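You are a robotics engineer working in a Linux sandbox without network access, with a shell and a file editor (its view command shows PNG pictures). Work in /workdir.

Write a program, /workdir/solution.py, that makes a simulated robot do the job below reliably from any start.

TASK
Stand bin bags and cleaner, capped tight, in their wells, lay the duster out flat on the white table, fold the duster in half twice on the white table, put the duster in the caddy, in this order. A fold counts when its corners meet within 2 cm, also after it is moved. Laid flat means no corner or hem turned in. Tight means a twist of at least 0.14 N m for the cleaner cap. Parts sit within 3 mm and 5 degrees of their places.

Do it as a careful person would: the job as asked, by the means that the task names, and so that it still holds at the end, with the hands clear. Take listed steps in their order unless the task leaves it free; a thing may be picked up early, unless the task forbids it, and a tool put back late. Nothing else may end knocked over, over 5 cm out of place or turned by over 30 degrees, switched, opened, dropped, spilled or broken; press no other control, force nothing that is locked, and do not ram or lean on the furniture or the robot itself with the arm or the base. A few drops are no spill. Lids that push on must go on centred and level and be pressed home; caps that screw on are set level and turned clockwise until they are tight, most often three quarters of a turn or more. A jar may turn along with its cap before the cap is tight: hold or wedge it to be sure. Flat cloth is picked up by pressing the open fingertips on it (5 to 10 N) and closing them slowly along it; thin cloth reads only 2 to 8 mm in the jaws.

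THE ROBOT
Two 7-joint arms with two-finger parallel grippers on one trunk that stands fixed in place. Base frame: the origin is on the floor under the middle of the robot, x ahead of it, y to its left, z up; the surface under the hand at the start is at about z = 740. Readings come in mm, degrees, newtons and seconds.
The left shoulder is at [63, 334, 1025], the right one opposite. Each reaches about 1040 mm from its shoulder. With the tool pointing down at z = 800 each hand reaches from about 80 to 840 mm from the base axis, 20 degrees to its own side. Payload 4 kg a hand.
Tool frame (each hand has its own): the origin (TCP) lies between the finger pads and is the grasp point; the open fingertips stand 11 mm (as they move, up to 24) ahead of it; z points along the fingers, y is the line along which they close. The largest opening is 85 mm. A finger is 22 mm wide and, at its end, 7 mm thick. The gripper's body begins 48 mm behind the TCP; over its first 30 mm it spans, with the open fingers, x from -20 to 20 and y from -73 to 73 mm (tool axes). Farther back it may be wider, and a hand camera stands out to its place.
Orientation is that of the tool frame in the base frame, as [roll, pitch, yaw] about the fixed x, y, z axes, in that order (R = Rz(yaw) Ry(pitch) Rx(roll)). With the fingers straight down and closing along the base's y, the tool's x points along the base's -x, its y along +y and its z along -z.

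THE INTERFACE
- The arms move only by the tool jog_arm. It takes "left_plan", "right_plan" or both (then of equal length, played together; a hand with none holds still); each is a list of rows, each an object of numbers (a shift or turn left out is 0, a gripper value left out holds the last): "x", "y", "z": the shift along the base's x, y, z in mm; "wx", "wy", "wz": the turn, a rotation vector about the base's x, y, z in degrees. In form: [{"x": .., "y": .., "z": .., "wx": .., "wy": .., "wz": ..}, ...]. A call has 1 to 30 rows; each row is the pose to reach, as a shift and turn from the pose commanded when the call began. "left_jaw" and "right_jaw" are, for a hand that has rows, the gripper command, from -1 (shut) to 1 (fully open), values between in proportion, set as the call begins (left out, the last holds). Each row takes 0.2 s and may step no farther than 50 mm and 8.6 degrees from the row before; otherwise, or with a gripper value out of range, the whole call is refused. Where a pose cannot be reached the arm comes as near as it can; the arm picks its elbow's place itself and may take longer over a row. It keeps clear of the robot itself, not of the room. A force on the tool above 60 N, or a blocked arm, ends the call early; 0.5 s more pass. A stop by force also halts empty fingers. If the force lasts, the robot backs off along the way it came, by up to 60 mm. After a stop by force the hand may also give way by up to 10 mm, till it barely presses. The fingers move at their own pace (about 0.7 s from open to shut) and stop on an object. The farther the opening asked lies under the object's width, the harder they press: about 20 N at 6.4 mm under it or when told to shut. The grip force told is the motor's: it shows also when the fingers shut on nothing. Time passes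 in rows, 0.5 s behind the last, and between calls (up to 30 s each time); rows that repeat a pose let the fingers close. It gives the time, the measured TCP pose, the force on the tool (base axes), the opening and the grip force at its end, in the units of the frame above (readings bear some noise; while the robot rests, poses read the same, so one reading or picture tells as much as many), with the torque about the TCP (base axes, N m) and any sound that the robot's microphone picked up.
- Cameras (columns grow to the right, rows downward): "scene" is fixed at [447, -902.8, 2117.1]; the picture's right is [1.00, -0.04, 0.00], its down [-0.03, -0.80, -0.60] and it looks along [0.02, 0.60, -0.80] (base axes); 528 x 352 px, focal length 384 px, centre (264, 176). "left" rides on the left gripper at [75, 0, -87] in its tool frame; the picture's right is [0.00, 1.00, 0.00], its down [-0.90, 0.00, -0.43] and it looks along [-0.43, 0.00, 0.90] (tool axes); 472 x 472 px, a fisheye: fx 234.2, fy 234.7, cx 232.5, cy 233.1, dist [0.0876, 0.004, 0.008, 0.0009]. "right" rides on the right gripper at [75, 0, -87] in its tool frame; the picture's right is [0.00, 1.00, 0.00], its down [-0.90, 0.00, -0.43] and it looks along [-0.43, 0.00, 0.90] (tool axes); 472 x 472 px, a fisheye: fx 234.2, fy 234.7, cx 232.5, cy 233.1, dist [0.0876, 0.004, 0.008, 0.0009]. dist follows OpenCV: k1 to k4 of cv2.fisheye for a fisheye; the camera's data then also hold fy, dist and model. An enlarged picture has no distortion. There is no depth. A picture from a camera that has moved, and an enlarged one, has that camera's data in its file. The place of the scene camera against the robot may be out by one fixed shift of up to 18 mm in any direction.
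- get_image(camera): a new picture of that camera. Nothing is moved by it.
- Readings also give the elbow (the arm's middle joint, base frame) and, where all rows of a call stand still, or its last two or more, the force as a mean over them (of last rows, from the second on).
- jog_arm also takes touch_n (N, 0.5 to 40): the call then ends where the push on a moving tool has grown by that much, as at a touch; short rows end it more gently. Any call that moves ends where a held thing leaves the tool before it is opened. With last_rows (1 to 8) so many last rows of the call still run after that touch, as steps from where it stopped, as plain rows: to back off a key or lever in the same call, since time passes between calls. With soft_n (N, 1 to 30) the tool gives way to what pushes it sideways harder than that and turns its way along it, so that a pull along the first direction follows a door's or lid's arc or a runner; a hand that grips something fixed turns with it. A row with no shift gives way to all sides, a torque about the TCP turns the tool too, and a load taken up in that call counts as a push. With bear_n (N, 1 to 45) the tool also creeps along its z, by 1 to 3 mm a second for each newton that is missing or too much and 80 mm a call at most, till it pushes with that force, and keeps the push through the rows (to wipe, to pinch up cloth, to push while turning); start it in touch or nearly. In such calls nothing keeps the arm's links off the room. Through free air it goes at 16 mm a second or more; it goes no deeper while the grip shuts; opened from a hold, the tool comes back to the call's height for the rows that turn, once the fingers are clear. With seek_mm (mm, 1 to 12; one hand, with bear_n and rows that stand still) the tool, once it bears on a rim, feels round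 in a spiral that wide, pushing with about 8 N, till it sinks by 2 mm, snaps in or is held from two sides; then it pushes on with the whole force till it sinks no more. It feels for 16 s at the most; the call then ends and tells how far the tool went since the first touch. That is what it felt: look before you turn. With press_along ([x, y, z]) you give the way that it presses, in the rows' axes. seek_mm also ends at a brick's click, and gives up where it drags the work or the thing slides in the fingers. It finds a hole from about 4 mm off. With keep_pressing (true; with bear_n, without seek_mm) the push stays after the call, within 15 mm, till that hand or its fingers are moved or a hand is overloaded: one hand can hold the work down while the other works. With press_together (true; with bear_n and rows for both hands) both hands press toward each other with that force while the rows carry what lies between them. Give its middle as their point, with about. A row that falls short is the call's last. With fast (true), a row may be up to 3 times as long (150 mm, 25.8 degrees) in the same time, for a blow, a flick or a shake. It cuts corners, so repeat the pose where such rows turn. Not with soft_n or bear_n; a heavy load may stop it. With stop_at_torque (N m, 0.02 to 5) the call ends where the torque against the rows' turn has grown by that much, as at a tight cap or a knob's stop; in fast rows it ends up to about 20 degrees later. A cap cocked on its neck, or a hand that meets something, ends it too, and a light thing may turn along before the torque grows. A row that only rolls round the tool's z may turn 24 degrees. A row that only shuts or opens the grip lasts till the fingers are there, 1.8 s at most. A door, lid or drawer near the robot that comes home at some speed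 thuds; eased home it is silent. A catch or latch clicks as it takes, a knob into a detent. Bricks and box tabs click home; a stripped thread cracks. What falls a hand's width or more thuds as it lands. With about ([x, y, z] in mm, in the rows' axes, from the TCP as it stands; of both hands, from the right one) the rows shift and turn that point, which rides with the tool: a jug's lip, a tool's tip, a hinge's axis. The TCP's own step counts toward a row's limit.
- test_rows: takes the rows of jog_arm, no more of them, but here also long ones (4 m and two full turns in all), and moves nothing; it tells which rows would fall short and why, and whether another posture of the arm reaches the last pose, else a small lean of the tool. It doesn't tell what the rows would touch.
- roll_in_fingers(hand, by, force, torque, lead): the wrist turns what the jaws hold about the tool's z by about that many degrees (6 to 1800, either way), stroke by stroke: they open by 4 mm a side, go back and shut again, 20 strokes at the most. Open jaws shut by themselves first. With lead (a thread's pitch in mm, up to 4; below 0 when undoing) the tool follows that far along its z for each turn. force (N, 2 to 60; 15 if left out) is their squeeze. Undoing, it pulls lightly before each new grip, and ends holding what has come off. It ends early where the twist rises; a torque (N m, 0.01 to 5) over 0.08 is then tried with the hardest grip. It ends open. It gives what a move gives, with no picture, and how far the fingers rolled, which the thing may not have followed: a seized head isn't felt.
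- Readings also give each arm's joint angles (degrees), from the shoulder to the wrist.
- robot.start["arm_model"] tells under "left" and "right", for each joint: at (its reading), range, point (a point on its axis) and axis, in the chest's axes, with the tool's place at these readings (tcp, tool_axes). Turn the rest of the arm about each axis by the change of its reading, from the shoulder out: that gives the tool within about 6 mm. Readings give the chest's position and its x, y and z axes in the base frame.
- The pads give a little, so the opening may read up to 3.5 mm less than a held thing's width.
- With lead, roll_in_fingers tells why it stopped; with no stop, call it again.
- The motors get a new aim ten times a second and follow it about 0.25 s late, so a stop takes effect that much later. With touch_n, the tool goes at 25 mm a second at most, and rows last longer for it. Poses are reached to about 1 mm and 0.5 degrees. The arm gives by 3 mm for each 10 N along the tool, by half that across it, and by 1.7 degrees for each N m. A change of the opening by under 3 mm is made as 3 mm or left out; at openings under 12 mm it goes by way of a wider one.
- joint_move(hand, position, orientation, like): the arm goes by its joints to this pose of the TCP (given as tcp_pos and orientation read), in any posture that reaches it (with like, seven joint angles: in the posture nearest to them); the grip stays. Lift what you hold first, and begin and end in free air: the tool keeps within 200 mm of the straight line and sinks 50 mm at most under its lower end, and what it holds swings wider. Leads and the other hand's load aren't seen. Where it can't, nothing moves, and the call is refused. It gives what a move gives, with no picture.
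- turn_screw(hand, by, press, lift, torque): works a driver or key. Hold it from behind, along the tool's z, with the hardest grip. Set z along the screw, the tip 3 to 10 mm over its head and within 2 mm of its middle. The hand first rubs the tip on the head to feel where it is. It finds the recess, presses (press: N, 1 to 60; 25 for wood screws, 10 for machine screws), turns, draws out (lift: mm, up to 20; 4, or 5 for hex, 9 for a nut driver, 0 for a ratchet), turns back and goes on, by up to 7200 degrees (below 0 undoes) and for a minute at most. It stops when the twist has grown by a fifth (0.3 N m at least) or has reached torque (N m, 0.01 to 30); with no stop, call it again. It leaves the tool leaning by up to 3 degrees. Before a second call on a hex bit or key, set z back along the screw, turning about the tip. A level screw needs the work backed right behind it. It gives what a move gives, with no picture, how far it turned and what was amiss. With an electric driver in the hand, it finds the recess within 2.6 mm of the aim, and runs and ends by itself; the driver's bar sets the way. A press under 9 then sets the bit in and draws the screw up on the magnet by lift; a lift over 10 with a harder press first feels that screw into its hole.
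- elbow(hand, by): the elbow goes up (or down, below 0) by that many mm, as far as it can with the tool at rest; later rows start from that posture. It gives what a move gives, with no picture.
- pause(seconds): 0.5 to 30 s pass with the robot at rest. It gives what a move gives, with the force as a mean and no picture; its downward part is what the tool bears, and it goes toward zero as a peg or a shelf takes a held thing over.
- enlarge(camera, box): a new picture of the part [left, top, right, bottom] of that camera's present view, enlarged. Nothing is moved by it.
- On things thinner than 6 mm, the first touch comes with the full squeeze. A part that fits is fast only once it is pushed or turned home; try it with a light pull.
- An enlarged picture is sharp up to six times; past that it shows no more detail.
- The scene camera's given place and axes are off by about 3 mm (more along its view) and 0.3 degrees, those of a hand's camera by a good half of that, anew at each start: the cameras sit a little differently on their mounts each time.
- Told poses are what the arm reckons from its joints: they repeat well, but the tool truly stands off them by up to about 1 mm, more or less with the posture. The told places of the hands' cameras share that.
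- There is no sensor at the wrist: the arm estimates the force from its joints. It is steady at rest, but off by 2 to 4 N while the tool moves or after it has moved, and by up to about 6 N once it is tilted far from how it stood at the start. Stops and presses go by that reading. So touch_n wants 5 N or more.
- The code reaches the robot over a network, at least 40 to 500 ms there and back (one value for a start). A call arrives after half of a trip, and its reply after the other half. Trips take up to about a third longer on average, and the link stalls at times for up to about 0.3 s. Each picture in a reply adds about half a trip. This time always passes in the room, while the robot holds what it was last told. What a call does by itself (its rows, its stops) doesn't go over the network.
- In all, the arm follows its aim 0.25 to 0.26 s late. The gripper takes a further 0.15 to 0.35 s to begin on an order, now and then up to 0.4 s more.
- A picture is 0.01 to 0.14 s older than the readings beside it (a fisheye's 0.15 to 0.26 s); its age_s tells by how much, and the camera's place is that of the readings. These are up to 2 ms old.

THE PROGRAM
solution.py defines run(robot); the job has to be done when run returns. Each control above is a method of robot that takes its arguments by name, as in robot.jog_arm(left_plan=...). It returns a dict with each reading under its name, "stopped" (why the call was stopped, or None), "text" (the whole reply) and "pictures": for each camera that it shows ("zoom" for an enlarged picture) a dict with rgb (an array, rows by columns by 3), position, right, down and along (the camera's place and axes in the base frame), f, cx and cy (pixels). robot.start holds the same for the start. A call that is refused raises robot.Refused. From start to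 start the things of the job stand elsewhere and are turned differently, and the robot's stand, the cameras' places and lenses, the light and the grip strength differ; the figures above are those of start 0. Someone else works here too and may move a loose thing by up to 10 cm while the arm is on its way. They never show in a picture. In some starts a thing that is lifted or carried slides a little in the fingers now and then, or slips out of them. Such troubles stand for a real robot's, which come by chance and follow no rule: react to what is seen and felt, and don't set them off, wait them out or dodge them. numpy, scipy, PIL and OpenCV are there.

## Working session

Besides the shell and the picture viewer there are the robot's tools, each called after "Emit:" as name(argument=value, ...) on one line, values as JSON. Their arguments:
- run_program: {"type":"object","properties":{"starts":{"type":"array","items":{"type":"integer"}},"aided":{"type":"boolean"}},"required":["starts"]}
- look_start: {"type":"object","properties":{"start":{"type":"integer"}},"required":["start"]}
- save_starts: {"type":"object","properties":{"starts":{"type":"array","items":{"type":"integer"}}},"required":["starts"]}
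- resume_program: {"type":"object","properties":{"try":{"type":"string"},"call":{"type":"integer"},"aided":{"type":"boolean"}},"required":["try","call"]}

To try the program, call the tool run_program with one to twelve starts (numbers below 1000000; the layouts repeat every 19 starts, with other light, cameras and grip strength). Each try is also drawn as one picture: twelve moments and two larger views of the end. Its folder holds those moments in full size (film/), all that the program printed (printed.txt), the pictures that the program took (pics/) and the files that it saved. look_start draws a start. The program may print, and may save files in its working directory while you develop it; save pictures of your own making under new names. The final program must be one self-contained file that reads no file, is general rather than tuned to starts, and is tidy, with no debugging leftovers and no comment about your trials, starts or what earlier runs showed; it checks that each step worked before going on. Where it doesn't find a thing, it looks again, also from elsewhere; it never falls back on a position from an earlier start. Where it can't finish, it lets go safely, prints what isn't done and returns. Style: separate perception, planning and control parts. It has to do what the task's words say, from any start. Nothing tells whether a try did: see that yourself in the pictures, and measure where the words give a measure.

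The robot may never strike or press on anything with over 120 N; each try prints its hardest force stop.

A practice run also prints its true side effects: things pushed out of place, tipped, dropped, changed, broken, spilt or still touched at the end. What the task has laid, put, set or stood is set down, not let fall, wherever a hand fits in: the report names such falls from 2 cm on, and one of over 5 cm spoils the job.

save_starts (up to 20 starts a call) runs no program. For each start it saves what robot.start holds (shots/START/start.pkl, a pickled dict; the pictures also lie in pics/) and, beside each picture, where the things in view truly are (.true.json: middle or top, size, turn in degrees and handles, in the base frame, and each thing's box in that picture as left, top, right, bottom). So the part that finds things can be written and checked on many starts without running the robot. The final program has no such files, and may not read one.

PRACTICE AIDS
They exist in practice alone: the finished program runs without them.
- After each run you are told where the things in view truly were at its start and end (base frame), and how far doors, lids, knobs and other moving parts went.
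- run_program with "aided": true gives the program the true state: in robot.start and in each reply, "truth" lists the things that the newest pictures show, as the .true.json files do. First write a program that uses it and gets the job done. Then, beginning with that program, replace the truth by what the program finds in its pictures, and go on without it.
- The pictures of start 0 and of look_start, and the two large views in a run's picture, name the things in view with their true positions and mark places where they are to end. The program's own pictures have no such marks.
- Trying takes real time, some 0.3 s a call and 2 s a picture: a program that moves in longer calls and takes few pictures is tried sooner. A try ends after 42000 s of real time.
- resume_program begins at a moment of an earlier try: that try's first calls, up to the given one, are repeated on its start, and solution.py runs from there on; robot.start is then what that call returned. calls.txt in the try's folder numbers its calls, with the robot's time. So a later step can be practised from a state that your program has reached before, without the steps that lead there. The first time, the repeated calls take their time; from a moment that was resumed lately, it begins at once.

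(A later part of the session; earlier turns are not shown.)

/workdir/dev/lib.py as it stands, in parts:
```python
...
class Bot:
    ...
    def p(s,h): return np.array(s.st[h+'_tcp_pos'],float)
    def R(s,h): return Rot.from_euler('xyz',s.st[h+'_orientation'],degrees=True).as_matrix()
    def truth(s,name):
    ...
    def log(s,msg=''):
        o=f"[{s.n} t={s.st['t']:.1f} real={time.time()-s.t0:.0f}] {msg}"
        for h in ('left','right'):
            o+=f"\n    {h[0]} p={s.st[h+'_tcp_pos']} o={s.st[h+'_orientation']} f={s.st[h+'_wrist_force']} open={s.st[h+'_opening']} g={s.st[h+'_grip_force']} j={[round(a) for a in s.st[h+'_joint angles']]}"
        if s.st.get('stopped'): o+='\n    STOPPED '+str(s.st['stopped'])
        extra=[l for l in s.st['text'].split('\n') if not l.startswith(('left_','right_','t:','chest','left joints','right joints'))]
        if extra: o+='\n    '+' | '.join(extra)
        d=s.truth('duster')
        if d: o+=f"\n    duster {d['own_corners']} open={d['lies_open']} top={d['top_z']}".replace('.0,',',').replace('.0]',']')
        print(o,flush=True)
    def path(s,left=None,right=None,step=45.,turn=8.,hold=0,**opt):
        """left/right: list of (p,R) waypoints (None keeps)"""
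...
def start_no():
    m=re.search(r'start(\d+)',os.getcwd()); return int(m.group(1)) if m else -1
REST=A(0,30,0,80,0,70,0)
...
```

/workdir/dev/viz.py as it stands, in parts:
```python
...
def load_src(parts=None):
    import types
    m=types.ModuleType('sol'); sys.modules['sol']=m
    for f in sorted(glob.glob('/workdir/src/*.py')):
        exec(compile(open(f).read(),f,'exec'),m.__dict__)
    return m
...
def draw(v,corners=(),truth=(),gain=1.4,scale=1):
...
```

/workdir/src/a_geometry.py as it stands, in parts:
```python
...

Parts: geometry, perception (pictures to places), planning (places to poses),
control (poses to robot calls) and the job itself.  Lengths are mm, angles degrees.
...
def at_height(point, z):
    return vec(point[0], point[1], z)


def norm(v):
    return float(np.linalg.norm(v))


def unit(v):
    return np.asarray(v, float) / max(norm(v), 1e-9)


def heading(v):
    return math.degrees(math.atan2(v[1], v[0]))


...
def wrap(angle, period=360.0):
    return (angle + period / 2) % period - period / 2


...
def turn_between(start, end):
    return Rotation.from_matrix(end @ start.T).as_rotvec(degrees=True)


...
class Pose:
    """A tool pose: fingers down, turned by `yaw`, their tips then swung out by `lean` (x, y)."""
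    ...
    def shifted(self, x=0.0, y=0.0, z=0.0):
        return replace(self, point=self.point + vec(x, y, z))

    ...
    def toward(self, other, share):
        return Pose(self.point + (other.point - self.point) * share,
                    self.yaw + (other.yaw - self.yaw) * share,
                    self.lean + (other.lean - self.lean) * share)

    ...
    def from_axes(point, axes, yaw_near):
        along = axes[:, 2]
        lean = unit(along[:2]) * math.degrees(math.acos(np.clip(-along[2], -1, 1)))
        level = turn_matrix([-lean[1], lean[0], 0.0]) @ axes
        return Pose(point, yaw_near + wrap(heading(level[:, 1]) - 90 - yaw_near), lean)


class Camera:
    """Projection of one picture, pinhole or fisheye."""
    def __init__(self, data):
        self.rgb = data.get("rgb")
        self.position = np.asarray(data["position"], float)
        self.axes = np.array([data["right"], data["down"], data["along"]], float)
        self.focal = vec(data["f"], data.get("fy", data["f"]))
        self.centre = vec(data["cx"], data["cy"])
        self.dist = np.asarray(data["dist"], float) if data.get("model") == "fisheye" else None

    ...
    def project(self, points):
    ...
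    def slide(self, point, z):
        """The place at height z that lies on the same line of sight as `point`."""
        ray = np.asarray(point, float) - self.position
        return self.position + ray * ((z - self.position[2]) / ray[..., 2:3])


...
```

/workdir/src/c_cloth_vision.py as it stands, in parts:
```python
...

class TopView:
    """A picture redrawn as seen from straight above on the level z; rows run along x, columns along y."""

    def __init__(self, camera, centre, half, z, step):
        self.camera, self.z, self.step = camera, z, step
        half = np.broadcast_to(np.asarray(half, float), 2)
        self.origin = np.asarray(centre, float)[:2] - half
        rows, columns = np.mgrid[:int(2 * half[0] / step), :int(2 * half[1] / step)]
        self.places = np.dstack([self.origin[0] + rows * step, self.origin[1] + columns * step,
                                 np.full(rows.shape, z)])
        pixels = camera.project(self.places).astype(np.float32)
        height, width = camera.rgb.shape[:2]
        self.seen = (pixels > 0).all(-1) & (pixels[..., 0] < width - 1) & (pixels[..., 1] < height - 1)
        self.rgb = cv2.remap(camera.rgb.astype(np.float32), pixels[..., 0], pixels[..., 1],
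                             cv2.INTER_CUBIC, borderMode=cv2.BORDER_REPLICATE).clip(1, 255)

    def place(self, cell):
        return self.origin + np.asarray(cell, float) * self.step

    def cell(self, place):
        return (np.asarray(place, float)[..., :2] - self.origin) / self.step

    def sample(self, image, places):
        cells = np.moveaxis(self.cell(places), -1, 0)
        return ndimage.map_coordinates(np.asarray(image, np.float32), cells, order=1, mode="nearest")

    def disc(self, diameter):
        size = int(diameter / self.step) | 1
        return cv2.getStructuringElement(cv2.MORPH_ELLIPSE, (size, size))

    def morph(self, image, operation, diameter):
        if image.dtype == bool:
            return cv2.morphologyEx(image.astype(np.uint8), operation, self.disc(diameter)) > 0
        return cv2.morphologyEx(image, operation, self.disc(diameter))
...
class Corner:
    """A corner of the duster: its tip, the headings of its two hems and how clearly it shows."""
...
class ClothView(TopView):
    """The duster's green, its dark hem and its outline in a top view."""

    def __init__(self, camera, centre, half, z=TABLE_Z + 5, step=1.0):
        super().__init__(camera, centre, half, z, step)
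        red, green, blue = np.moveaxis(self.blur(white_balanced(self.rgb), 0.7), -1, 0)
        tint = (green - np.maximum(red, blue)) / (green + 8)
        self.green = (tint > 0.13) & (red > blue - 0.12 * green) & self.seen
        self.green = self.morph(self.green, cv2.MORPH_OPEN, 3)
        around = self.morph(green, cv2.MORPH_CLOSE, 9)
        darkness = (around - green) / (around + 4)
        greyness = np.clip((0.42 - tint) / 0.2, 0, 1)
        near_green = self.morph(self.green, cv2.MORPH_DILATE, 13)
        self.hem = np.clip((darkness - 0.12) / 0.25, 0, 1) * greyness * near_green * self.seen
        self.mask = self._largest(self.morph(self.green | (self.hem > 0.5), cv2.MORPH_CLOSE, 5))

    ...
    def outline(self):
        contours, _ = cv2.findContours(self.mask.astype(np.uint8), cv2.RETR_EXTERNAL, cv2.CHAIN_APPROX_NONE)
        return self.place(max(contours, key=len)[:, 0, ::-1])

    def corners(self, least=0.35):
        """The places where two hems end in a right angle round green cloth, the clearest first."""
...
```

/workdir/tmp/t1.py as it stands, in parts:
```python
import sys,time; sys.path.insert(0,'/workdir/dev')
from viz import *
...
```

View /workdir/tmp/m.png

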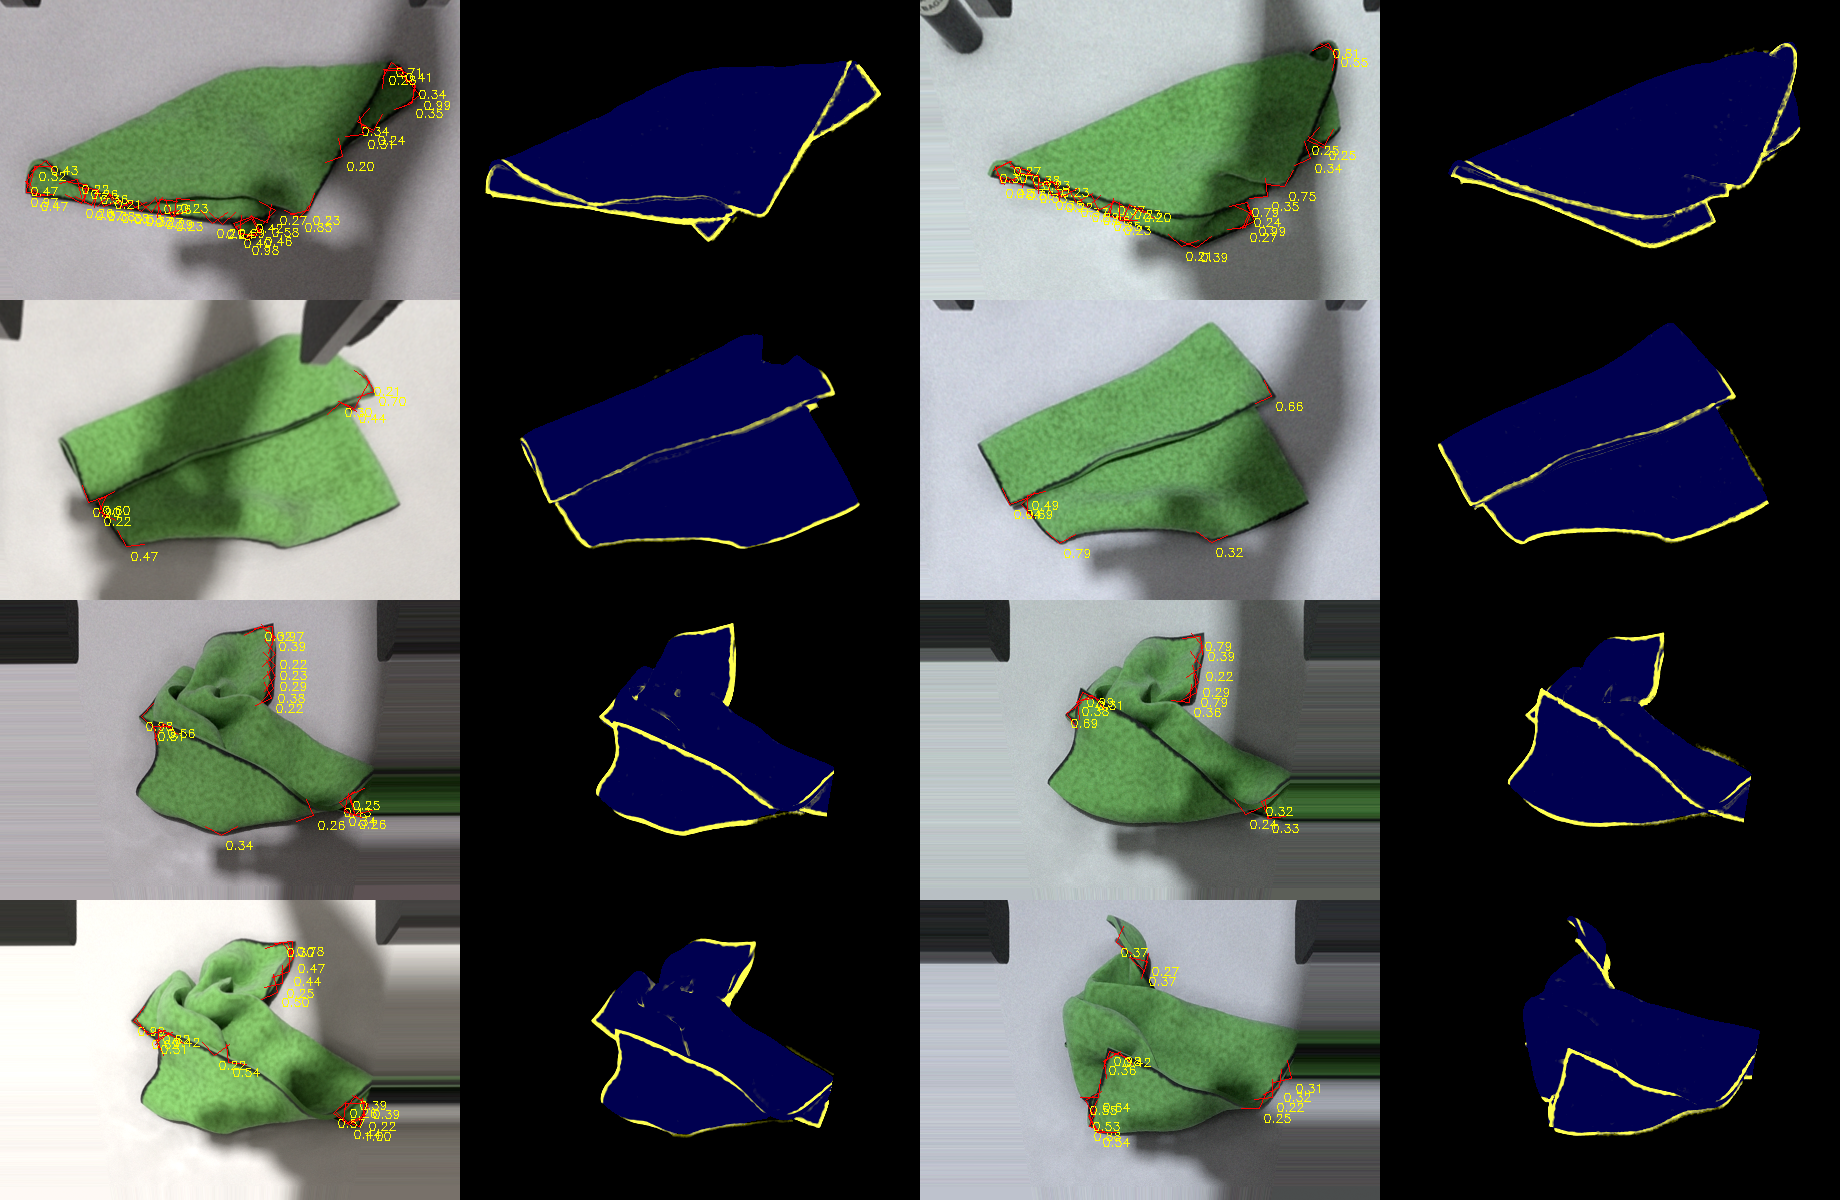

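```bash
cd /workdir; python3 - <<'EOF'
s=open('src/c_cloth_vision.py').read()
a=s.index('class TopView:'); b=s.index('    def place(self, cell):')
s=s[:a]+'''class TopView:
    """Pictures from one viewpoint, redrawn as seen from straight above on the level z.

    Rows run along x and columns along y; later pictures cover earlier ones.
    """

    def __init__(self, cameras, centre, half, z, step):
        self.camera, self.z, self.step = cameras[0], z, step
        half = np.broadcast_to(np.asarray(half, float), 2)
        self.origin = np.asarray(centre, float)[:2] - half
        rows, columns = np.mgrid[:int(2 * half[0] / step), :int(2 * half[1] / step)]
        self.places = np.dstack([self.origin[0] + rows * step, self.origin[1] + columns * step,
                                 np.full(rows.shape, z)])
        self.rgb = np.ones(rows.shape + (3,), np.float32)
        self.seen = np.zeros(rows.shape, bool)
        for camera in cameras:
            pixels = camera.project(self.places).astype(np.float32)
            last = vec(*camera.rgb.shape[1::-1]) - 1
            margin = np.minimum(pixels, last - pixels).min(-1)
            share = np.where(self.seen, np.clip((margin - 2) / 12, 0, 1), margin > 0)[..., None]
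            drawn = cv2.remap(camera.rgb.astype(np.float32), pixels[..., 0], pixels[..., 1], cv2.INTER_CUBIC,
                              borderMode=cv2.BORDER_REPLICATE)
            self.rgb += (share * (drawn.clip(1, 255) - self.rgb)).astype(np.float32)
            self.seen |= margin > 0

'''+s[b:]
s=s.replace('def __init__(self, camera, centre, half, z=TABLE_Z + 5, step=1.0):\n        super().__init__(camera,','def __init__(self, cameras, centre, half, z=TABLE_Z + 5, step=1.0):\n        super().__init__(cameras,')
open('src/c_cloth_vision.py','w').write(s)
EOF
cat > src/e_planning.py <<'EOF'


# ======================================================================
# Planning
# ======================================================================

SHOULDERS = {"left": vec(60, 330, 1025), "right": vec(60, -330, 1025)}
UPPER_ARM, FOREARM, WRIST_TO_TCP = 421.0, 314.0, 310.0
CAMERA_ON_TOOL = vec(75, 0, -87)
TIPS_AHEAD = 24.0


def other(hand):
    return HANDS[hand == "left"]


def outward(hand, point):
    return unit(np.asarray(point)[:2] - SHOULDERS[hand][:2])


def easy_yaw(hand, point):
    """The yaw at which the last wrist joint is in the middle of its range."""
    return 180 + heading(outward(hand, point))


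def yaw_closing_along(hand, point, line, then_turn=0.0):
    """The yaw that shuts the fingers along `line` and leaves the wrist room for a later turn."""
    middle = easy_yaw(hand, point) - then_turn / 2
    return middle + wrap(heading(line) - 90 - middle, 180)


def comfortable(hand, pose):
    """Whether the arm, elbow up, reaches the pose with its elbow and wrist clear of their ends."""
    along = pose.axes[:, 2]
    reach = pose.point - WRIST_TO_TCP * along - SHOULDERS[hand]
    span = norm(reach)
    if not 262 < span < 724:
        return False
    pitch = (math.atan2(reach[2], norm(reach[:2]))
             - math.acos((FOREARM ** 2 + span ** 2 - UPPER_ARM ** 2) / (2 * FOREARM * span)))
    forearm = np.append(unit(reach[:2]) * math.cos(pitch), math.sin(pitch))
    return forearm @ along > math.cos(math.radians(108))


def within_reach(hand, pose):
    """The pose, leaning as little as it must for the arm to reach it."""
    out = outward(hand, pose.point)
    near = norm(pose.point[:2] - SHOULDERS[hand][:2]) < 300 and pose.point[2] < 900
    for extra in range(80):
        leaning = replace(pose, lean=pose.lean + out * (-extra if near else extra))
        if comfortable(hand, leaning):
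            return leaning
    return pose


def reaches_upright(hand, point):
    return norm(within_reach(hand, Pose(np.asarray(point, float), 180.0)).lean) < 5


def viewing_pose(hand, target, distance, yaw=180.0):
    """A pose whose camera sees `target` from `distance` above, well clear of the fingers."""
    pose = Pose(np.asarray(target, float), yaw)
    for _ in range(4):
        point = target - pose.axes @ (CAMERA_ON_TOOL + vec(0, 0, distance))
        pose = within_reach(hand, Pose(point, yaw, pose.lean * 0.5))
    return pose


def plan_rows(starts, goals, steps):
    """Poses, one list a hand and all equally long, that run through the goals in even steps."""
    rows = {hand: [pose] for hand, pose in starts.items()}
    for index, step in enumerate(steps):
        legs = {hand: (rows[hand][-1], within_reach(hand, way[min(index, len(way) - 1)]))
                for hand, way in goals.items()}
        count = max(math.ceil(max(norm(b.point - a.point) / step, norm(turn_between(a.axes, b.axes)) / 8,
                                  abs(b.yaw - a.yaw) / 8, 0.1)) for a, b in legs.values())
        while True:
            fresh = {hand: [within_reach(hand, a.toward(b, (i + 1) / count)) for i in range(count)]
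                     for hand, (a, b) in legs.items()}
            if count > 200 or all(norm(turn_between(a.axes, b.axes)) < 8.4 for hand, poses in fresh.items()
                                  for a, b in zip(poses, poses[1:])):
                break
            count += 1 + count // 4
        for hand, poses in fresh.items():
            rows[hand] += poses
    return rows
EOF
cat > src/g_control.py <<'EOF'


# ======================================================================
# Control
# ======================================================================

FULLY_OPEN = 85.0
MOST_ROWS = 30


class Trouble(Exception):
    """A step did not work; the message says what was seen or felt."""


class Rig:
    """The robot's two hands and their cameras, moved and aimed in the base frame."""

    def __init__(self, robot):
        self.robot = robot
        self.reading = dict(robot.start)
        self.lenses = {}

    def call(self, name, **arguments):
        reply = getattr(self.robot, name)(**arguments)
        self.reading.update(reply)
        return reply

    # Readings

    def point(self, hand):
        return vec(*self.reading[hand + "_tcp_pos"])

    def axes(self, hand):
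        return Rotation.from_euler("xyz", self.reading[hand + "_orientation"], degrees=True).as_matrix()

    def pose(self, hand):
        last_joint = self.reading[hand + "_joint angles"][6] * (-1 if hand == "left" else 1)
        return Pose.from_axes(self.point(hand), self.axes(hand), easy_yaw(hand, self.point(hand)) + last_joint)

    def opening(self, hand):
        return self.reading[hand + "_opening"]

    def force(self, hand):
        return vec(*self.reading[hand + "_wrist_force"])

    # Moves

    @staticmethod
    def _jaws(hands, opening):
        if opening is None:
            return {}
        return {hand + "_jaw": float(np.clip(2 * opening / FULLY_OPEN - 1, -1, 1)) for hand in hands}

    @staticmethod
    def _row(base, pose):
        values = (*(pose.point - base.point), *turn_between(base.axes, pose.axes))
        return {key: round(float(value), 3) for key, value in zip(("x", "y", "z", "wx", "wy", "wz"), values)}

    def move(self, goals, step=45.0, opening=None, hold=0, **options):
        """Take each hand through its goals, `step` mm a row; tell whether nothing cut the move short."""
        goals = {hand: way if isinstance(way, list) else [way] for hand, way in goals.items()}
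        legs = max(len(way) for way in goals.values())
        rows = plan_rows({hand: self.pose(hand) for hand in goals}, goals, np.broadcast_to(step, legs))
        rows = {hand: self._eased(poses) + poses[-1:] * hold for hand, poses in rows.items()}
        total = max(len(poses) for poses in rows.values())
        rows = {hand: poses[:1] * (total - len(poses)) + poses for hand, poses in rows.items()}
        for first in range(0, total - 1, MOST_ROWS):
            plans = {hand + "_plan": [self._row(poses[first], pose)
                                      for pose in poses[first + 1:first + 1 + MOST_ROWS]]
                     for hand, poses in rows.items()}
            reply = self.call("jog_arm", **plans, **self._jaws(goals, opening), **options)
            if reply["stopped"] or "out of reach" in reply["text"]:
                return False
        return True

    @staticmethod
    def _eased(poses):
        """The poses with more of them in front where the first one has far to lean."""
        extra = int(norm(turn_between(poses[0].axes, poses[1].axes)) / 8.4)
        return [poses[0].toward(poses[1], i / (extra + 1)) for i in range(extra + 1)] + poses[1:]

    def stay(self, hands, rows, opening=None, **options):
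        plans = {hand + "_plan": [{"z": 0.0}] * rows for hand in hands}
        return self.call("jog_arm", **plans, **self._jaws(hands, opening), **options)

    def unwind(self, hand, pose):
        """Go by the joints to the pose, with the elbow up and the wrist untwisted."""
        side = -1 if hand == "left" else 1
        like = [side * heading(outward(hand, pose.point)), 20, 0, 85, 0, 75,
                side * (pose.yaw - easy_yaw(hand, pose.point))]
        orientation = Rotation.from_matrix(pose.axes).as_euler("xyz", degrees=True)
        self.call("joint_move", hand=hand, position=pose.point.tolist(), orientation=orientation.tolist(),
                  like=[float(angle) for angle in like])

    # Pictures

    def picture(self, hand):
        data = self.call("get_image", camera=hand)["pictures"][hand]
        to_tool = self.axes(hand).T
        self.lenses[hand] = (data, to_tool @ (data["position"] - self.point(hand)),
                             {key: to_tool @ data[key] for key in ("right", "down", "along")})
        return Camera(data)

    def close_up(self, hand, centre, half):
        """An enlarged picture of the level square round `centre`; None if that is out of view."""
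        if hand not in self.lenses:
            self.picture(hand)
        data, mount, axes = self.lenses[hand]
        tool = self.axes(hand)
        lens = Camera({**data, "position": self.point(hand) + tool @ mount,
                       **{key: tool @ axis for key, axis in axes.items()}})
        square = vec((1, 1, 0), (1, -1, 0), (-1, 1, 0), (-1, -1, 0), (1, 0, 0), (-1, 0, 0), (0, 1, 0), (0, -1, 0))
        pixels = lens.project(centre + square * np.append(np.broadcast_to(half, 2), 0))
        size = vec(*lens.rgb.shape[1::-1])
        low, high = np.clip(pixels.min(0), 20, size - 20), np.clip(pixels.max(0), 20, size - 20)
        if (high - low).min() < 12:
            return None
        box = [int(low[0]), int(low[1]), math.ceil(high[0]), math.ceil(high[1])]
        return Camera(self.call("enlarge", camera=hand, box=box)["pictures"]["zoom"])
EOF
cat > dev/devrig.py <<'EOF'
"""development only: logging wrapper"""
import os,re,time,pickle,sys,traceback,json
sys.path.insert(0,'/workdir/dev')
from viz import *
class Spy:
    def __init__(s,robot):
        s._r=robot; s.start=robot.start; s.Refused=robot.Refused; s.n=0; s.t0=time.time(); s.truth=robot.start.get('truth',[]); s.f=open('log.txt','w'); s.t=robot.start.get('t',0)
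        s.no=int(re.search(r'start(\d+)',os.getcwd()).group(1)); s.pics=[]
    def say(s,*a):
        print(f'[{s.n} t={s.t:.0f} r={time.time()-s.t0:.0f}]',*a,file=s.f,flush=True)
    def thing(s,name,key=None):
        L=[t for t in s.truth if t['name']==name and (key is None or key in t)]; return L[-1] if L else None
    def duster(s):
        d=s.thing('duster'); return (str([[int(a) for a in c] for c in d['own_corners']]).replace(' ','')+f" open={d['lies_open']} top={d['top_z']:.0f}") if d else ''
    def __getattr__(s,name):
        def call(**k):
            s.n+=1
            try: r=getattr(s._r,name)(**k)
            except s.Refused as e:
                s.say('REFUSED',name,e); raise
            if r.get('truth'):
                new=r['truth']; names={t['name'] for t in new}; s.truth=[t for t in s.truth if t['name'] not in names]+new
            if 't' in r:
                s.t=r['t']; hs=[h for h in ('left','right') if h+'_plan' in k or k.get('hand')==h] or ['left','right']
                o=f"{name} "+' '.join(f'{a}={round(v,2) if isinstance(v,float) else v}' for a,v in k.items() if not a.endswith('_plan') and a not in('position','orientation','like'))
                for h in hs: o+=f" |{h[0]} n={len(k.get(h+'_plan',[]))} p={r[h+'_tcp_pos']} f={r[h+'_wrist_force']} tz={r[h+'_ft_torque'][2]} o={r[h+'_opening']} g={r[h+'_grip_force']} j={[round(a) for a in r[h+'_joint angles']]}".replace(', ',',')
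                extra=[l for l in r['text'].split('\n') if not l.startswith(('left_','right_','t:','chest','left joints','right joints'))]
                if extra: o+=' !! '+' | '.join(extra)
                print(f'    c{s.n} t={s.t:.1f}',o,'#',s.duster(),file=s.f,flush=True)
            for c,p in r.get('pictures',{}).items():
                s.pics.append((s.n,k.get('camera'),[float(a) for a in p['position']],float(p['f']),float(p['cx']),s.truth))
            return r
        return call
    def keep(s,name,obj):
        pickle.dump(dict(obj=obj,truth=s.truth,call=s.n),open(f'k{s.n:03d}_{name}.pkl','wb'))
    def show(s,name,im): cv2.imwrite(f'v{s.n:03d}_{name}.png',im)
EOF
cat > dev/exp1.py <<'EOF'
from devrig import *
S=load_src(); globals().update({k:v for k,v in S.__dict__.items() if not k.startswith('__')})
def camd(c): return dict(rgb=c.rgb,position=c.position,right=c.axes[0],down=c.axes[1],along=c.axes[2],f=c.focal[0],fy=c.focal[1],cx=c.centre[0],cy=c.centre[1],**(dict(dist=c.dist,model='fisheye') if c.dist is not None else {}))
def look(rig,spy,centre,hand='left',dist=430,half=270,name='look'):
    centre=at_height(centre,745)
    rig.move({hand:viewing_pose(hand,centre,dist)},opening=85)
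    cams=[rig.close_up(hand,centre,half)]
    v=ClothView(cams,centre,half,step=2.0); o=v.outline(); lo,hi=o.min(0)-15,o.max(0)+15
    n=np.ceil((hi-lo)/200).astype(int); h=(hi-lo)/n/2
    for i in range(n[0]):
        for j in range(n[1]):
            c=rig.close_up(hand,at_height(lo+h*(2*vec(i,j)+1),745),h+4)
            if c is not None: cams.append(c)
    v=ClothView(cams,(lo+hi)/2,(hi-lo)/2+10,step=0.7); cs=v.corners(0.5)
    spy.keep(name,dict(cams=[camd(c) for c in cams],centre=(lo+hi)/2,half=(hi-lo)/2+10))
    spy.show(name,draw(v,cs,spy.thing('duster')['own_corners'])); spy.say(name,'area',round(v.area),spy.duster())
    return v,cs
def matched(spy,v,cs):
    out={}
    for i,t in enumerate(spy.thing('duster')['own_corners']):
        t=np.array(t); p=v.camera.slide(t,v.z)
        near=[c for c in cs if norm(c.tip-p)<7 and c.score>0.6]
        if near: out[i]=replace(near[0],tip=t)
    return out
def pinch(rig,spy,grips,opening=45,inset=11):
    """grips: hand->(corner,yaw)"""
    P={h:Pose(at_height(c.tip[:2]+c.inward*inset,max(c.tip[2],745)+28),y) for h,(c,y) in grips.items()}
    rig.move({h:[p.at(900),p.at(820),p] for h,p in P.items()},opening=opening,step=[45,45,25])
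    for k in range(4):
        rig.stay(P,4,bear_n=7)
        if all(rig.force(h)[2]>4 for h in P): break
    rig.stay(P,3,opening=0,bear_n=7)
    spy.say('pinched',[rig.opening(h) for h in P])
def release(rig,away,opening=40):
    rig.stay(away,2,opening=opening)
    rig.move({h:[rig.pose(h).shifted(*(d*15),30),rig.pose(h).shifted(*(d*15),130)] for h,d in away.items()},step=[20,45])
def drag(rig,spy,c,tab):
    turn=wrap(-90-heading(c.inward)); 
    yaw=yaw_closing_along('left',c.tip,c.inward,turn); pinch(rig,spy,{'left':(c,yaw)})
    x=min(tab[0],560); y0=tab[1]-90; top=Pose(vec(x,y0+40,1205),yaw+turn)
    rig.move({'left':[rig.pose('left').at(900),Pose(vec(x,tab[1]+200,1205),yaw+turn),top]},hold=2)
    rig.move({'left':[Pose(vec(x,y0+330,880),yaw+turn),Pose(vec(x,y0+460,775),yaw+turn)]},step=30)
    release(rig,{'left':vec(0,1)})
def spread(rig,spy,cl,cr,tab,mode):
    xn=max(tab[0]-250,330); yc=tab[1]+40
    grips={}; yaws={}
    for h,c,o,e2 in (('left',cl,cr,-90),('right',cr,cl,90)):
        e=heading(o.tip-c.tip); phi=wrap(heading(c.inward)-e); t0=wrap(e2-e)
        side=np.sign(phi) if abs(phi)>15 else 0
        if mode=='neutral': side=0
        t1=t0+side*90-phi
        trail=1 if h=='left' else -1   # sign of phi for cloth trailing toward +x
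        t2=t1 if side==0 else t1-trail*45
        spy.say(h,'phi',round(phi),'turns',round(t1),round(t2))
        lo,hi=min(0,t1,t2),max(0,t1,t2)
        y=yaw_closing_along(h,c.tip,c.inward,lo+hi); grips[h]=(c,y); yaws[h]=(y+t1,y+t2)
    rig.move({'right':Pose(vec(*(cr.tip[:2]+vec(0,-80)),950),grips['right'][1]),'left':Pose(vec(*(cl.tip[:2]+vec(0,60)),950),grips['left'][1])})
    pinch(rig,spy,grips)
    sg={'left':1,'right':-1}; w=139
    P=lambda h,x,z,k,lean=0: Pose(vec(x,yc+sg[h]*w,z),yaws[h][0]+(yaws[h][1]-yaws[h][0])*k,vec(lean,0))
    rig.move({h:[rig.pose(h).at(880),P(h,xn+150,1100,0),P(h,xn+350,1100,0,30)] for h in HANDS},hold=2,step=40)
    spy.say('hang',[rig.opening(h) for h in HANDS]); rig.picture('left'); 
    rig.move({h:[P(h,xn+300,1050,0,25),P(h,xn+90,830,0.6,15),P(h,xn+12,772,1)] for h in HANDS},step=25)
    release(rig,{h:unit(vec(-1,sg[h])) for h in HANDS})
    rig.move({'right':Pose(vec(430,-300,1000),180)})
    return vec(xn+150,yc)
def run(robot):
    spy=Spy(robot); rig=Rig(spy)
    try:
        tab=np.array(spy.thing('white table')['top'])
        rig.unwind('right',Pose(vec(430,-300,1050),180)); rig.unwind('left',Pose(vec(430,300,1050),180))
        for it in range(4):
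            d=spy.thing('duster'); v,cs=look(rig,spy,d['centre']); m=matched(spy,v,cs); d=spy.thing('duster')
            spy.say('matched',list(m))
            if d['lies_open']>0.96 and len(m)==4 or it==3: break
            pairs=[(a,b) for a in m.values() for b in m.values() if a.tip[1]>b.tip[1] and 200<norm(a.tip-b.tip)<310 and reaches_upright('right',at_height(b.tip,767)) and max(a.tip[2],b.tip[2])<770 and abs([i for i in m if m[i] is a][0]-[i for i in m if m[i] is b][0])%2==1]
            if pairs:
                a,b=max(pairs,key=lambda p:p[0].score+p[1].score+(p[0].tip[1]-p[1].tip[1])/300); spy.say('spread',a,b); spread(rig,spy,a,b,tab,'side')
            elif m:
                c=min(m.values(),key=lambda c:c.tip[2]-30*c.score); spy.say('drag',c); drag(rig,spy,c,tab)
            else:
                o=v.outline(); mid=o.mean(0); p=o[np.argmax(np.linalg.norm(o-mid,axis=1))]; a=heading(mid-p)
                spy.say('drag any',p); drag(rig,spy,Corner(at_height(p,752),(a-45,a+45),0),tab)
    except Exception: spy.say(traceback.format_exc())
EOF
cat > solution.py <<'EOF'
import sys; sys.path.insert(0,'/workdir/dev')
from exp1 import run
EOF
```

```text
(no output)
```

Emit:
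run_program(starts=[2,7,10,13,16,17,5,15], aided=true)

```text
start 2: the program ran to its end; ended at 107 s after 55 calls; force stops 0; side effects: none; picture: runs/005_start2/film.png
truly, at the start (base frame, mm): cleaner bottle middle [352.0, -329.0, 810.0], turned -67.0 degrees; bin bag roll middle [316.0, -453.0, 800.0], turned 58.0 degrees; cleaner cap middle [359.0, -180.0, 750.0], turned 40.0 degrees; duster middle [439.0, 295.0, 760.0], its own corners [[356.0, 382.0, 752.0], [387.0, 206.0, 746.0], [418.0, 232.0, 792.0], [533.0, 409.0, 743.0]], 34% lying open; white table top [540.0, 40.0, 740.0], turned -90.0 degrees; caddy top [520.0, -230.0, 744.0], turned -90.0 degrees; caddy middle [520.0, -270.0, 762.0], turned -90.0 degrees
truly, at the end (base frame, mm): cleaner bottle middle [352.0, -329.0, 810.0], turned -67.0 degrees; bin bag roll middle [316.0, -453.0, 800.0], turned 58.0 degrees; cleaner cap middle [359.0, -180.0, 750.0], turned 40.0 degrees; duster middle [548.0, 235.0, 746.0], its own corners [[538.0, 441.0, 749.0], [514.0, 228.0, 743.0], [588.0, 29.0, 743.0], [515.0, 257.0, 743.0]], 72% lying open; white table top [540.0, 40.0, 740.0], turned -90.0 degrees; caddy top [520.0, -230.0, 744.0], turned -90.0 degrees; caddy middle [520.0, -270.0, 762.0], turned -90.0 degrees

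start 7: the program ran to its end; ended at 103 s after 56 calls; force stops 0; side effects: none; picture: runs/005_start7/film.png
truly, at the start (base frame, mm): cleaner bottle middle [335.0, -418.0, 810.0], turned -114.0 degrees; bin bag roll middle [322.0, -544.0, 800.0], turned -122.0 degrees; cleaner cap middle [288.0, -191.0, 750.0], turned 10.0 degrees; duster middle [534.0, 286.0, 759.0], its own corners [[409.0, 329.0, 746.0], [502.0, 195.0, 746.0], [526.0, 220.0, 791.0], [599.0, 426.0, 743.0]], 33% lying open; white table top [540.0, -60.0, 740.0], turned -90.0 degrees; caddy top [520.0, -330.0, 744.0], turned -90.0 degrees; rag middle [471.0, -829.0, 752.0], its own corners [[425.0, -764.0, 743.0], [420.0, -775.0, 749.0], [398.0, -780.0, 743.0], [413.0, -769.0, 758.0]], 31% lying open; order thirteen bag middle [660.0, -800.0, 868.0], turned -87.0 degrees; order fifteen bag middle [660.0, -925.0, 868.0], turned -85.0 degrees
truly, at the end (base frame, mm): cleaner bottle middle [335.0, -418.0, 810.0], turned -114.0 degrees; bin bag roll middle [322.0, -544.0, 800.0], turned -122.0 degrees; cleaner cap middle [288.0, -191.0, 750.0], turned 10.0 degrees; duster middle [470.0, -21.0, 744.0], its own corners [[329.0, 122.0, 753.0], [326.0, -168.0, 755.0], [620.0, -168.0, 744.0], [613.0, 128.0, 743.0]], 100% lying open; white table top [540.0, -60.0, 740.0], turned -90.0 degrees; caddy top [520.0, -330.0, 744.0], turned -90.0 degrees; caddy middle [520.0, -370.0, 762.0], turned -90.0 degrees
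truly, parts that move: door lever turns from 0 (shut) to 40 (open) degrees: -0 at the start, -0 to -0 on the way, -0 at the end

start 10: the program ran to its end; ended at 121 s after 58 calls; force stops 0; side effects: none; picture: runs/005_start10/film.png
truly, at the start (base frame, mm): cleaner bottle middle [284.0, -452.0, 810.0], turned 132.0 degrees; bin bag roll middle [322.0, -329.0, 800.0], turned 83.0 degrees; cleaner cap middle [278.0, -383.0, 750.0], turned -91.0 degrees; duster middle [409.0, 298.0, 760.0], its own corners [[290.0, 342.0, 756.0], [389.0, 195.0, 745.0], [408.0, 231.0, 793.0], [471.0, 434.0, 743.0]], 33% lying open; white table top [490.0, -60.0, 740.0], turned -90.0 degrees; caddy top [470.0, -330.0, 744.0], turned -90.0 degrees; rag middle [421.0, -829.0, 752.0], its own corners [[375.0, -764.0, 743.0], [370.0, -775.0, 749.0], [348.0, -780.0, 743.0], [363.0, -769.0, 758.0]], 31% lying open; order thirteen bag middle [610.0, -800.0, 868.0], turned -87.0 degrees; order fifteen bag middle [610.0, -925.0, 868.0], turned -85.0 degrees
truly, at the end (base frame, mm): cleaner bottle middle [284.0, -452.0, 810.0], turned 132.0 degrees; bin bag roll middle [322.0, -329.0, 800.0], turned 83.0 degrees; cleaner cap middle [278.0, -383.0, 750.0], turned -91.0 degrees; duster middle [488.0, -136.0, 756.0], its own corners [[580.0, -212.0, 745.0], [545.0, 10.0, 750.0], [533.0, -217.0, 748.0], [319.0, -159.0, 766.0]], 45% lying open; white table top [490.0, -60.0, 740.0], turned -90.0 degrees; caddy top [470.0, -330.0, 744.0], turned -90.0 degrees; caddy middle [470.0, -370.0, 762.0], turned -90.0 degrees
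truly, parts that move: door lever turns from 0 (shut) to 40 (open) degrees: -0 at the start, -0 to -0 on the way, -0 at the end

start 13: the program ran to its end; ended at 115 s after 56 calls; force stops 0; side effects: none; picture: runs/005_start13/film.png
truly, at the start (base frame, mm): cleaner bottle middle [380.0, -536.0, 810.0], turned -110.0 degrees; bin bag roll middle [403.0, -364.0, 800.0], turned -36.0 degrees; cleaner cap middle [392.0, -240.0, 750.0], turned 41.0 degrees; duster middle [546.0, 266.0, 760.0], its own corners [[432.0, 217.0, 758.0], [543.0, 176.0, 748.0], [565.0, 231.0, 774.0], [572.0, 414.0, 743.0]], 32% lying open; white table top [590.0, -60.0, 740.0], turned -90.0 degrees; caddy top [570.0, -330.0, 744.0], turned -90.0 degrees; rag middle [521.0, -829.0, 752.0], its own corners [[475.0, -764.0, 743.0], [470.0, -775.0, 749.0], [448.0, -780.0, 743.0], [463.0, -769.0, 758.0]], 31% lying open; order thirteen bag middle [710.0, -800.0, 868.0], turned -87.0 degrees
truly, at the end (base frame, mm): cleaner bottle middle [380.0, -536.0, 810.0], turned -110.0 degrees; bin bag roll middle [403.0, -364.0, 800.0], turned -36.0 degrees; cleaner cap middle [392.0, -240.0, 750.0], turned 41.0 degrees; duster middle [469.0, 5.0, 744.0], its own corners [[323.0, -149.0, 747.0], [323.0, 136.0, 747.0], [609.0, 158.0, 750.0], [618.0, -136.0, 746.0]], 100% lying open; white table top [590.0, -60.0, 740.0], turned -90.0 degrees; caddy top [570.0, -330.0, 744.0], turned -90.0 degrees; caddy middle [570.0, -370.0, 762.0], turned -90.0 degrees

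start 16: the program ran to its end; ended at 103 s after 55 calls; force stops 0; side effects: none; picture: runs/005_start16/film.png
truly, at the start (base frame, mm): cleaner bottle middle [455.0, -404.0, 810.0], turned 114.0 degrees; bin bag roll middle [439.0, -482.0, 800.0], turned -100.0 degrees; cleaner cap middle [469.0, -298.0, 750.0], turned 47.0 degrees; duster middle [671.0, 268.0, 761.0], its own corners [[555.0, 311.0, 751.0], [660.0, 167.0, 745.0], [661.0, 194.0, 791.0], [730.0, 406.0, 743.0]], 32% lying open; white table top [690.0, -10.0, 740.0], turned -90.0 degrees; caddy top [670.0, -280.0, 744.0], turned -90.0 degrees; caddy middle [670.0, -320.0, 762.0], turned -90.0 degrees
truly, at the end (base frame, mm): cleaner bottle middle [455.0, -404.0, 810.0], turned 114.0 degrees; bin bag roll middle [439.0, -482.0, 800.0], turned -100.0 degrees; cleaner cap middle [469.0, -298.0, 750.0], turned 47.0 degrees; duster middle [551.0, 178.0, 748.0], its own corners [[507.0, 233.0, 743.0], [563.0, 381.0, 748.0], [572.0, 162.0, 744.0], [540.0, -28.0, 749.0]], 75% lying open; white table top [690.0, -10.0, 740.0], turned -90.0 degrees; caddy top [670.0, -280.0, 744.0], turned -90.0 degrees; caddy middle [670.0, -320.0, 762.0], turned -90.0 degrees

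start 17: the program ran to its end; ended at 101 s after 48 calls; force stops 0; side effects: none; picture: runs/005_start17/film.png
truly, at the start (base frame, mm): cleaner bottle middle [335.0, -302.0, 810.0], turned 12.0 degrees; bin bag roll middle [339.0, -447.0, 800.0], turned 56.0 degrees; cleaner cap middle [339.0, -373.0, 750.0], turned -52.0 degrees; duster middle [461.0, 337.0, 761.0], its own corners [[360.0, 269.0, 757.0], [476.0, 253.0, 748.0], [480.0, 304.0, 792.0], [456.0, 489.0, 743.0]], 31% lying open; white table top [540.0, 40.0, 740.0], turned -90.0 degrees; caddy top [520.0, -230.0, 744.0], turned -90.0 degrees; caddy middle [520.0, -270.0, 762.0], turned -90.0 degrees
truly, at the end (base frame, mm): cleaner bottle middle [335.0, -302.0, 810.0], turned 12.0 degrees; bin bag roll middle [339.0, -447.0, 800.0], turned 56.0 degrees; cleaner cap middle [339.0, -373.0, 750.0], turned -52.0 degrees; duster middle [530.0, 231.0, 755.0], its own corners [[458.0, 65.0, 753.0], [539.0, 218.0, 753.0], [539.0, 432.0, 750.0], [572.0, 265.0, 743.0]], 45% lying open; white table top [540.0, 40.0, 740.0], turned -90.0 degrees; caddy top [520.0, -230.0, 744.0], turned -90.0 degrees; caddy middle [520.0, -270.0, 762.0], turned -90.0 degrees

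start 5: the program ran to its end; ended at 99 s after 56 calls; force stops 0; side effects: none; picture: runs/005_start5/film.png
truly, at the start (base frame, mm): cleaner bottle middle [438.0, -538.0, 810.0], turned -85.0 degrees; bin bag roll middle [459.0, -314.0, 800.0], turned -133.0 degrees; cleaner cap middle [410.0, -116.0, 750.0], turned -6.0 degrees; duster middle [589.0, 292.0, 761.0], its own corners [[483.0, 233.0, 760.0], [598.0, 205.0, 748.0], [610.0, 256.0, 786.0], [594.0, 445.0, 743.0]], 31% lying open; white table top [640.0, -60.0, 740.0], turned -90.0 degrees; caddy top [620.0, -330.0, 744.0], turned -90.0 degrees; rag middle [571.0, -829.0, 752.0], its own corners [[525.0, -764.0, 743.0], [520.0, -775.0, 749.0], [498.0, -780.0, 743.0], [513.0, -769.0, 758.0]], 31% lying open
truly, at the end (base frame, mm): cleaner bottle middle [438.0, -538.0, 810.0], turned -85.0 degrees; bin bag roll middle [459.0, -314.0, 800.0], turned -133.0 degrees; cleaner cap middle [410.0, -116.0, 750.0], turned -6.0 degrees; duster middle [599.0, 37.0, 748.0], its own corners [[704.0, 178.0, 750.0], [533.0, 189.0, 743.0], [502.0, -93.0, 744.0], [699.0, -114.0, 743.0]], 61% lying open; white table top [640.0, -60.0, 740.0], turned -90.0 degrees; caddy top [620.0, -330.0, 744.0], turned -90.0 degrees; caddy middle [620.0, -370.0, 762.0], turned -90.0 degrees

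start 15: the program ran to its end; ended at 99 s after 56 calls; force stops 0; side effects: none; picture: runs/005_start15/film.png
truly, at the start (base frame, mm): cleaner bottle middle [534.0, -470.0, 810.0], turned 79.0 degrees; bin bag roll middle [508.0, -242.0, 800.0], turned 61.0 degrees; cleaner cap middle [518.0, -24.0, 750.0], turned -141.0 degrees; duster middle [637.0, 404.0, 761.0], its own corners [[525.0, 452.0, 751.0], [625.0, 305.0, 745.0], [634.0, 338.0, 803.0], [678.0, 548.0, 743.0]], 32% lying open; white table top [690.0, 40.0, 740.0], turned -90.0 degrees; caddy top [670.0, -230.0, 744.0], turned -90.0 degrees; caddy middle [670.0, -270.0, 762.0], turned -90.0 degrees
truly, at the end (base frame, mm): cleaner bottle middle [534.0, -470.0, 810.0], turned 79.0 degrees; bin bag roll middle [508.0, -242.0, 800.0], turned 61.0 degrees; cleaner cap middle [477.0, -15.0, 760.0], turned -94.0 degrees; duster middle [563.0, 58.0, 747.0], its own corners [[697.0, -98.0, 746.0], [714.0, 196.0, 752.0], [425.0, 216.0, 752.0], [428.0, -72.0, 743.0]], 96% lying open; white table top [690.0, 40.0, 740.0], turned -90.0 degrees; caddy top [670.0, -230.0, 744.0], turned -90.0 degrees; caddy middle [670.0, -270.0, 762.0], turned -90.0 degrees
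truly, parts that move: door lever turns from 0 (shut) to 40 (open) degrees: -0 at the start, -0 to -0 on the way, -0 at the end
```

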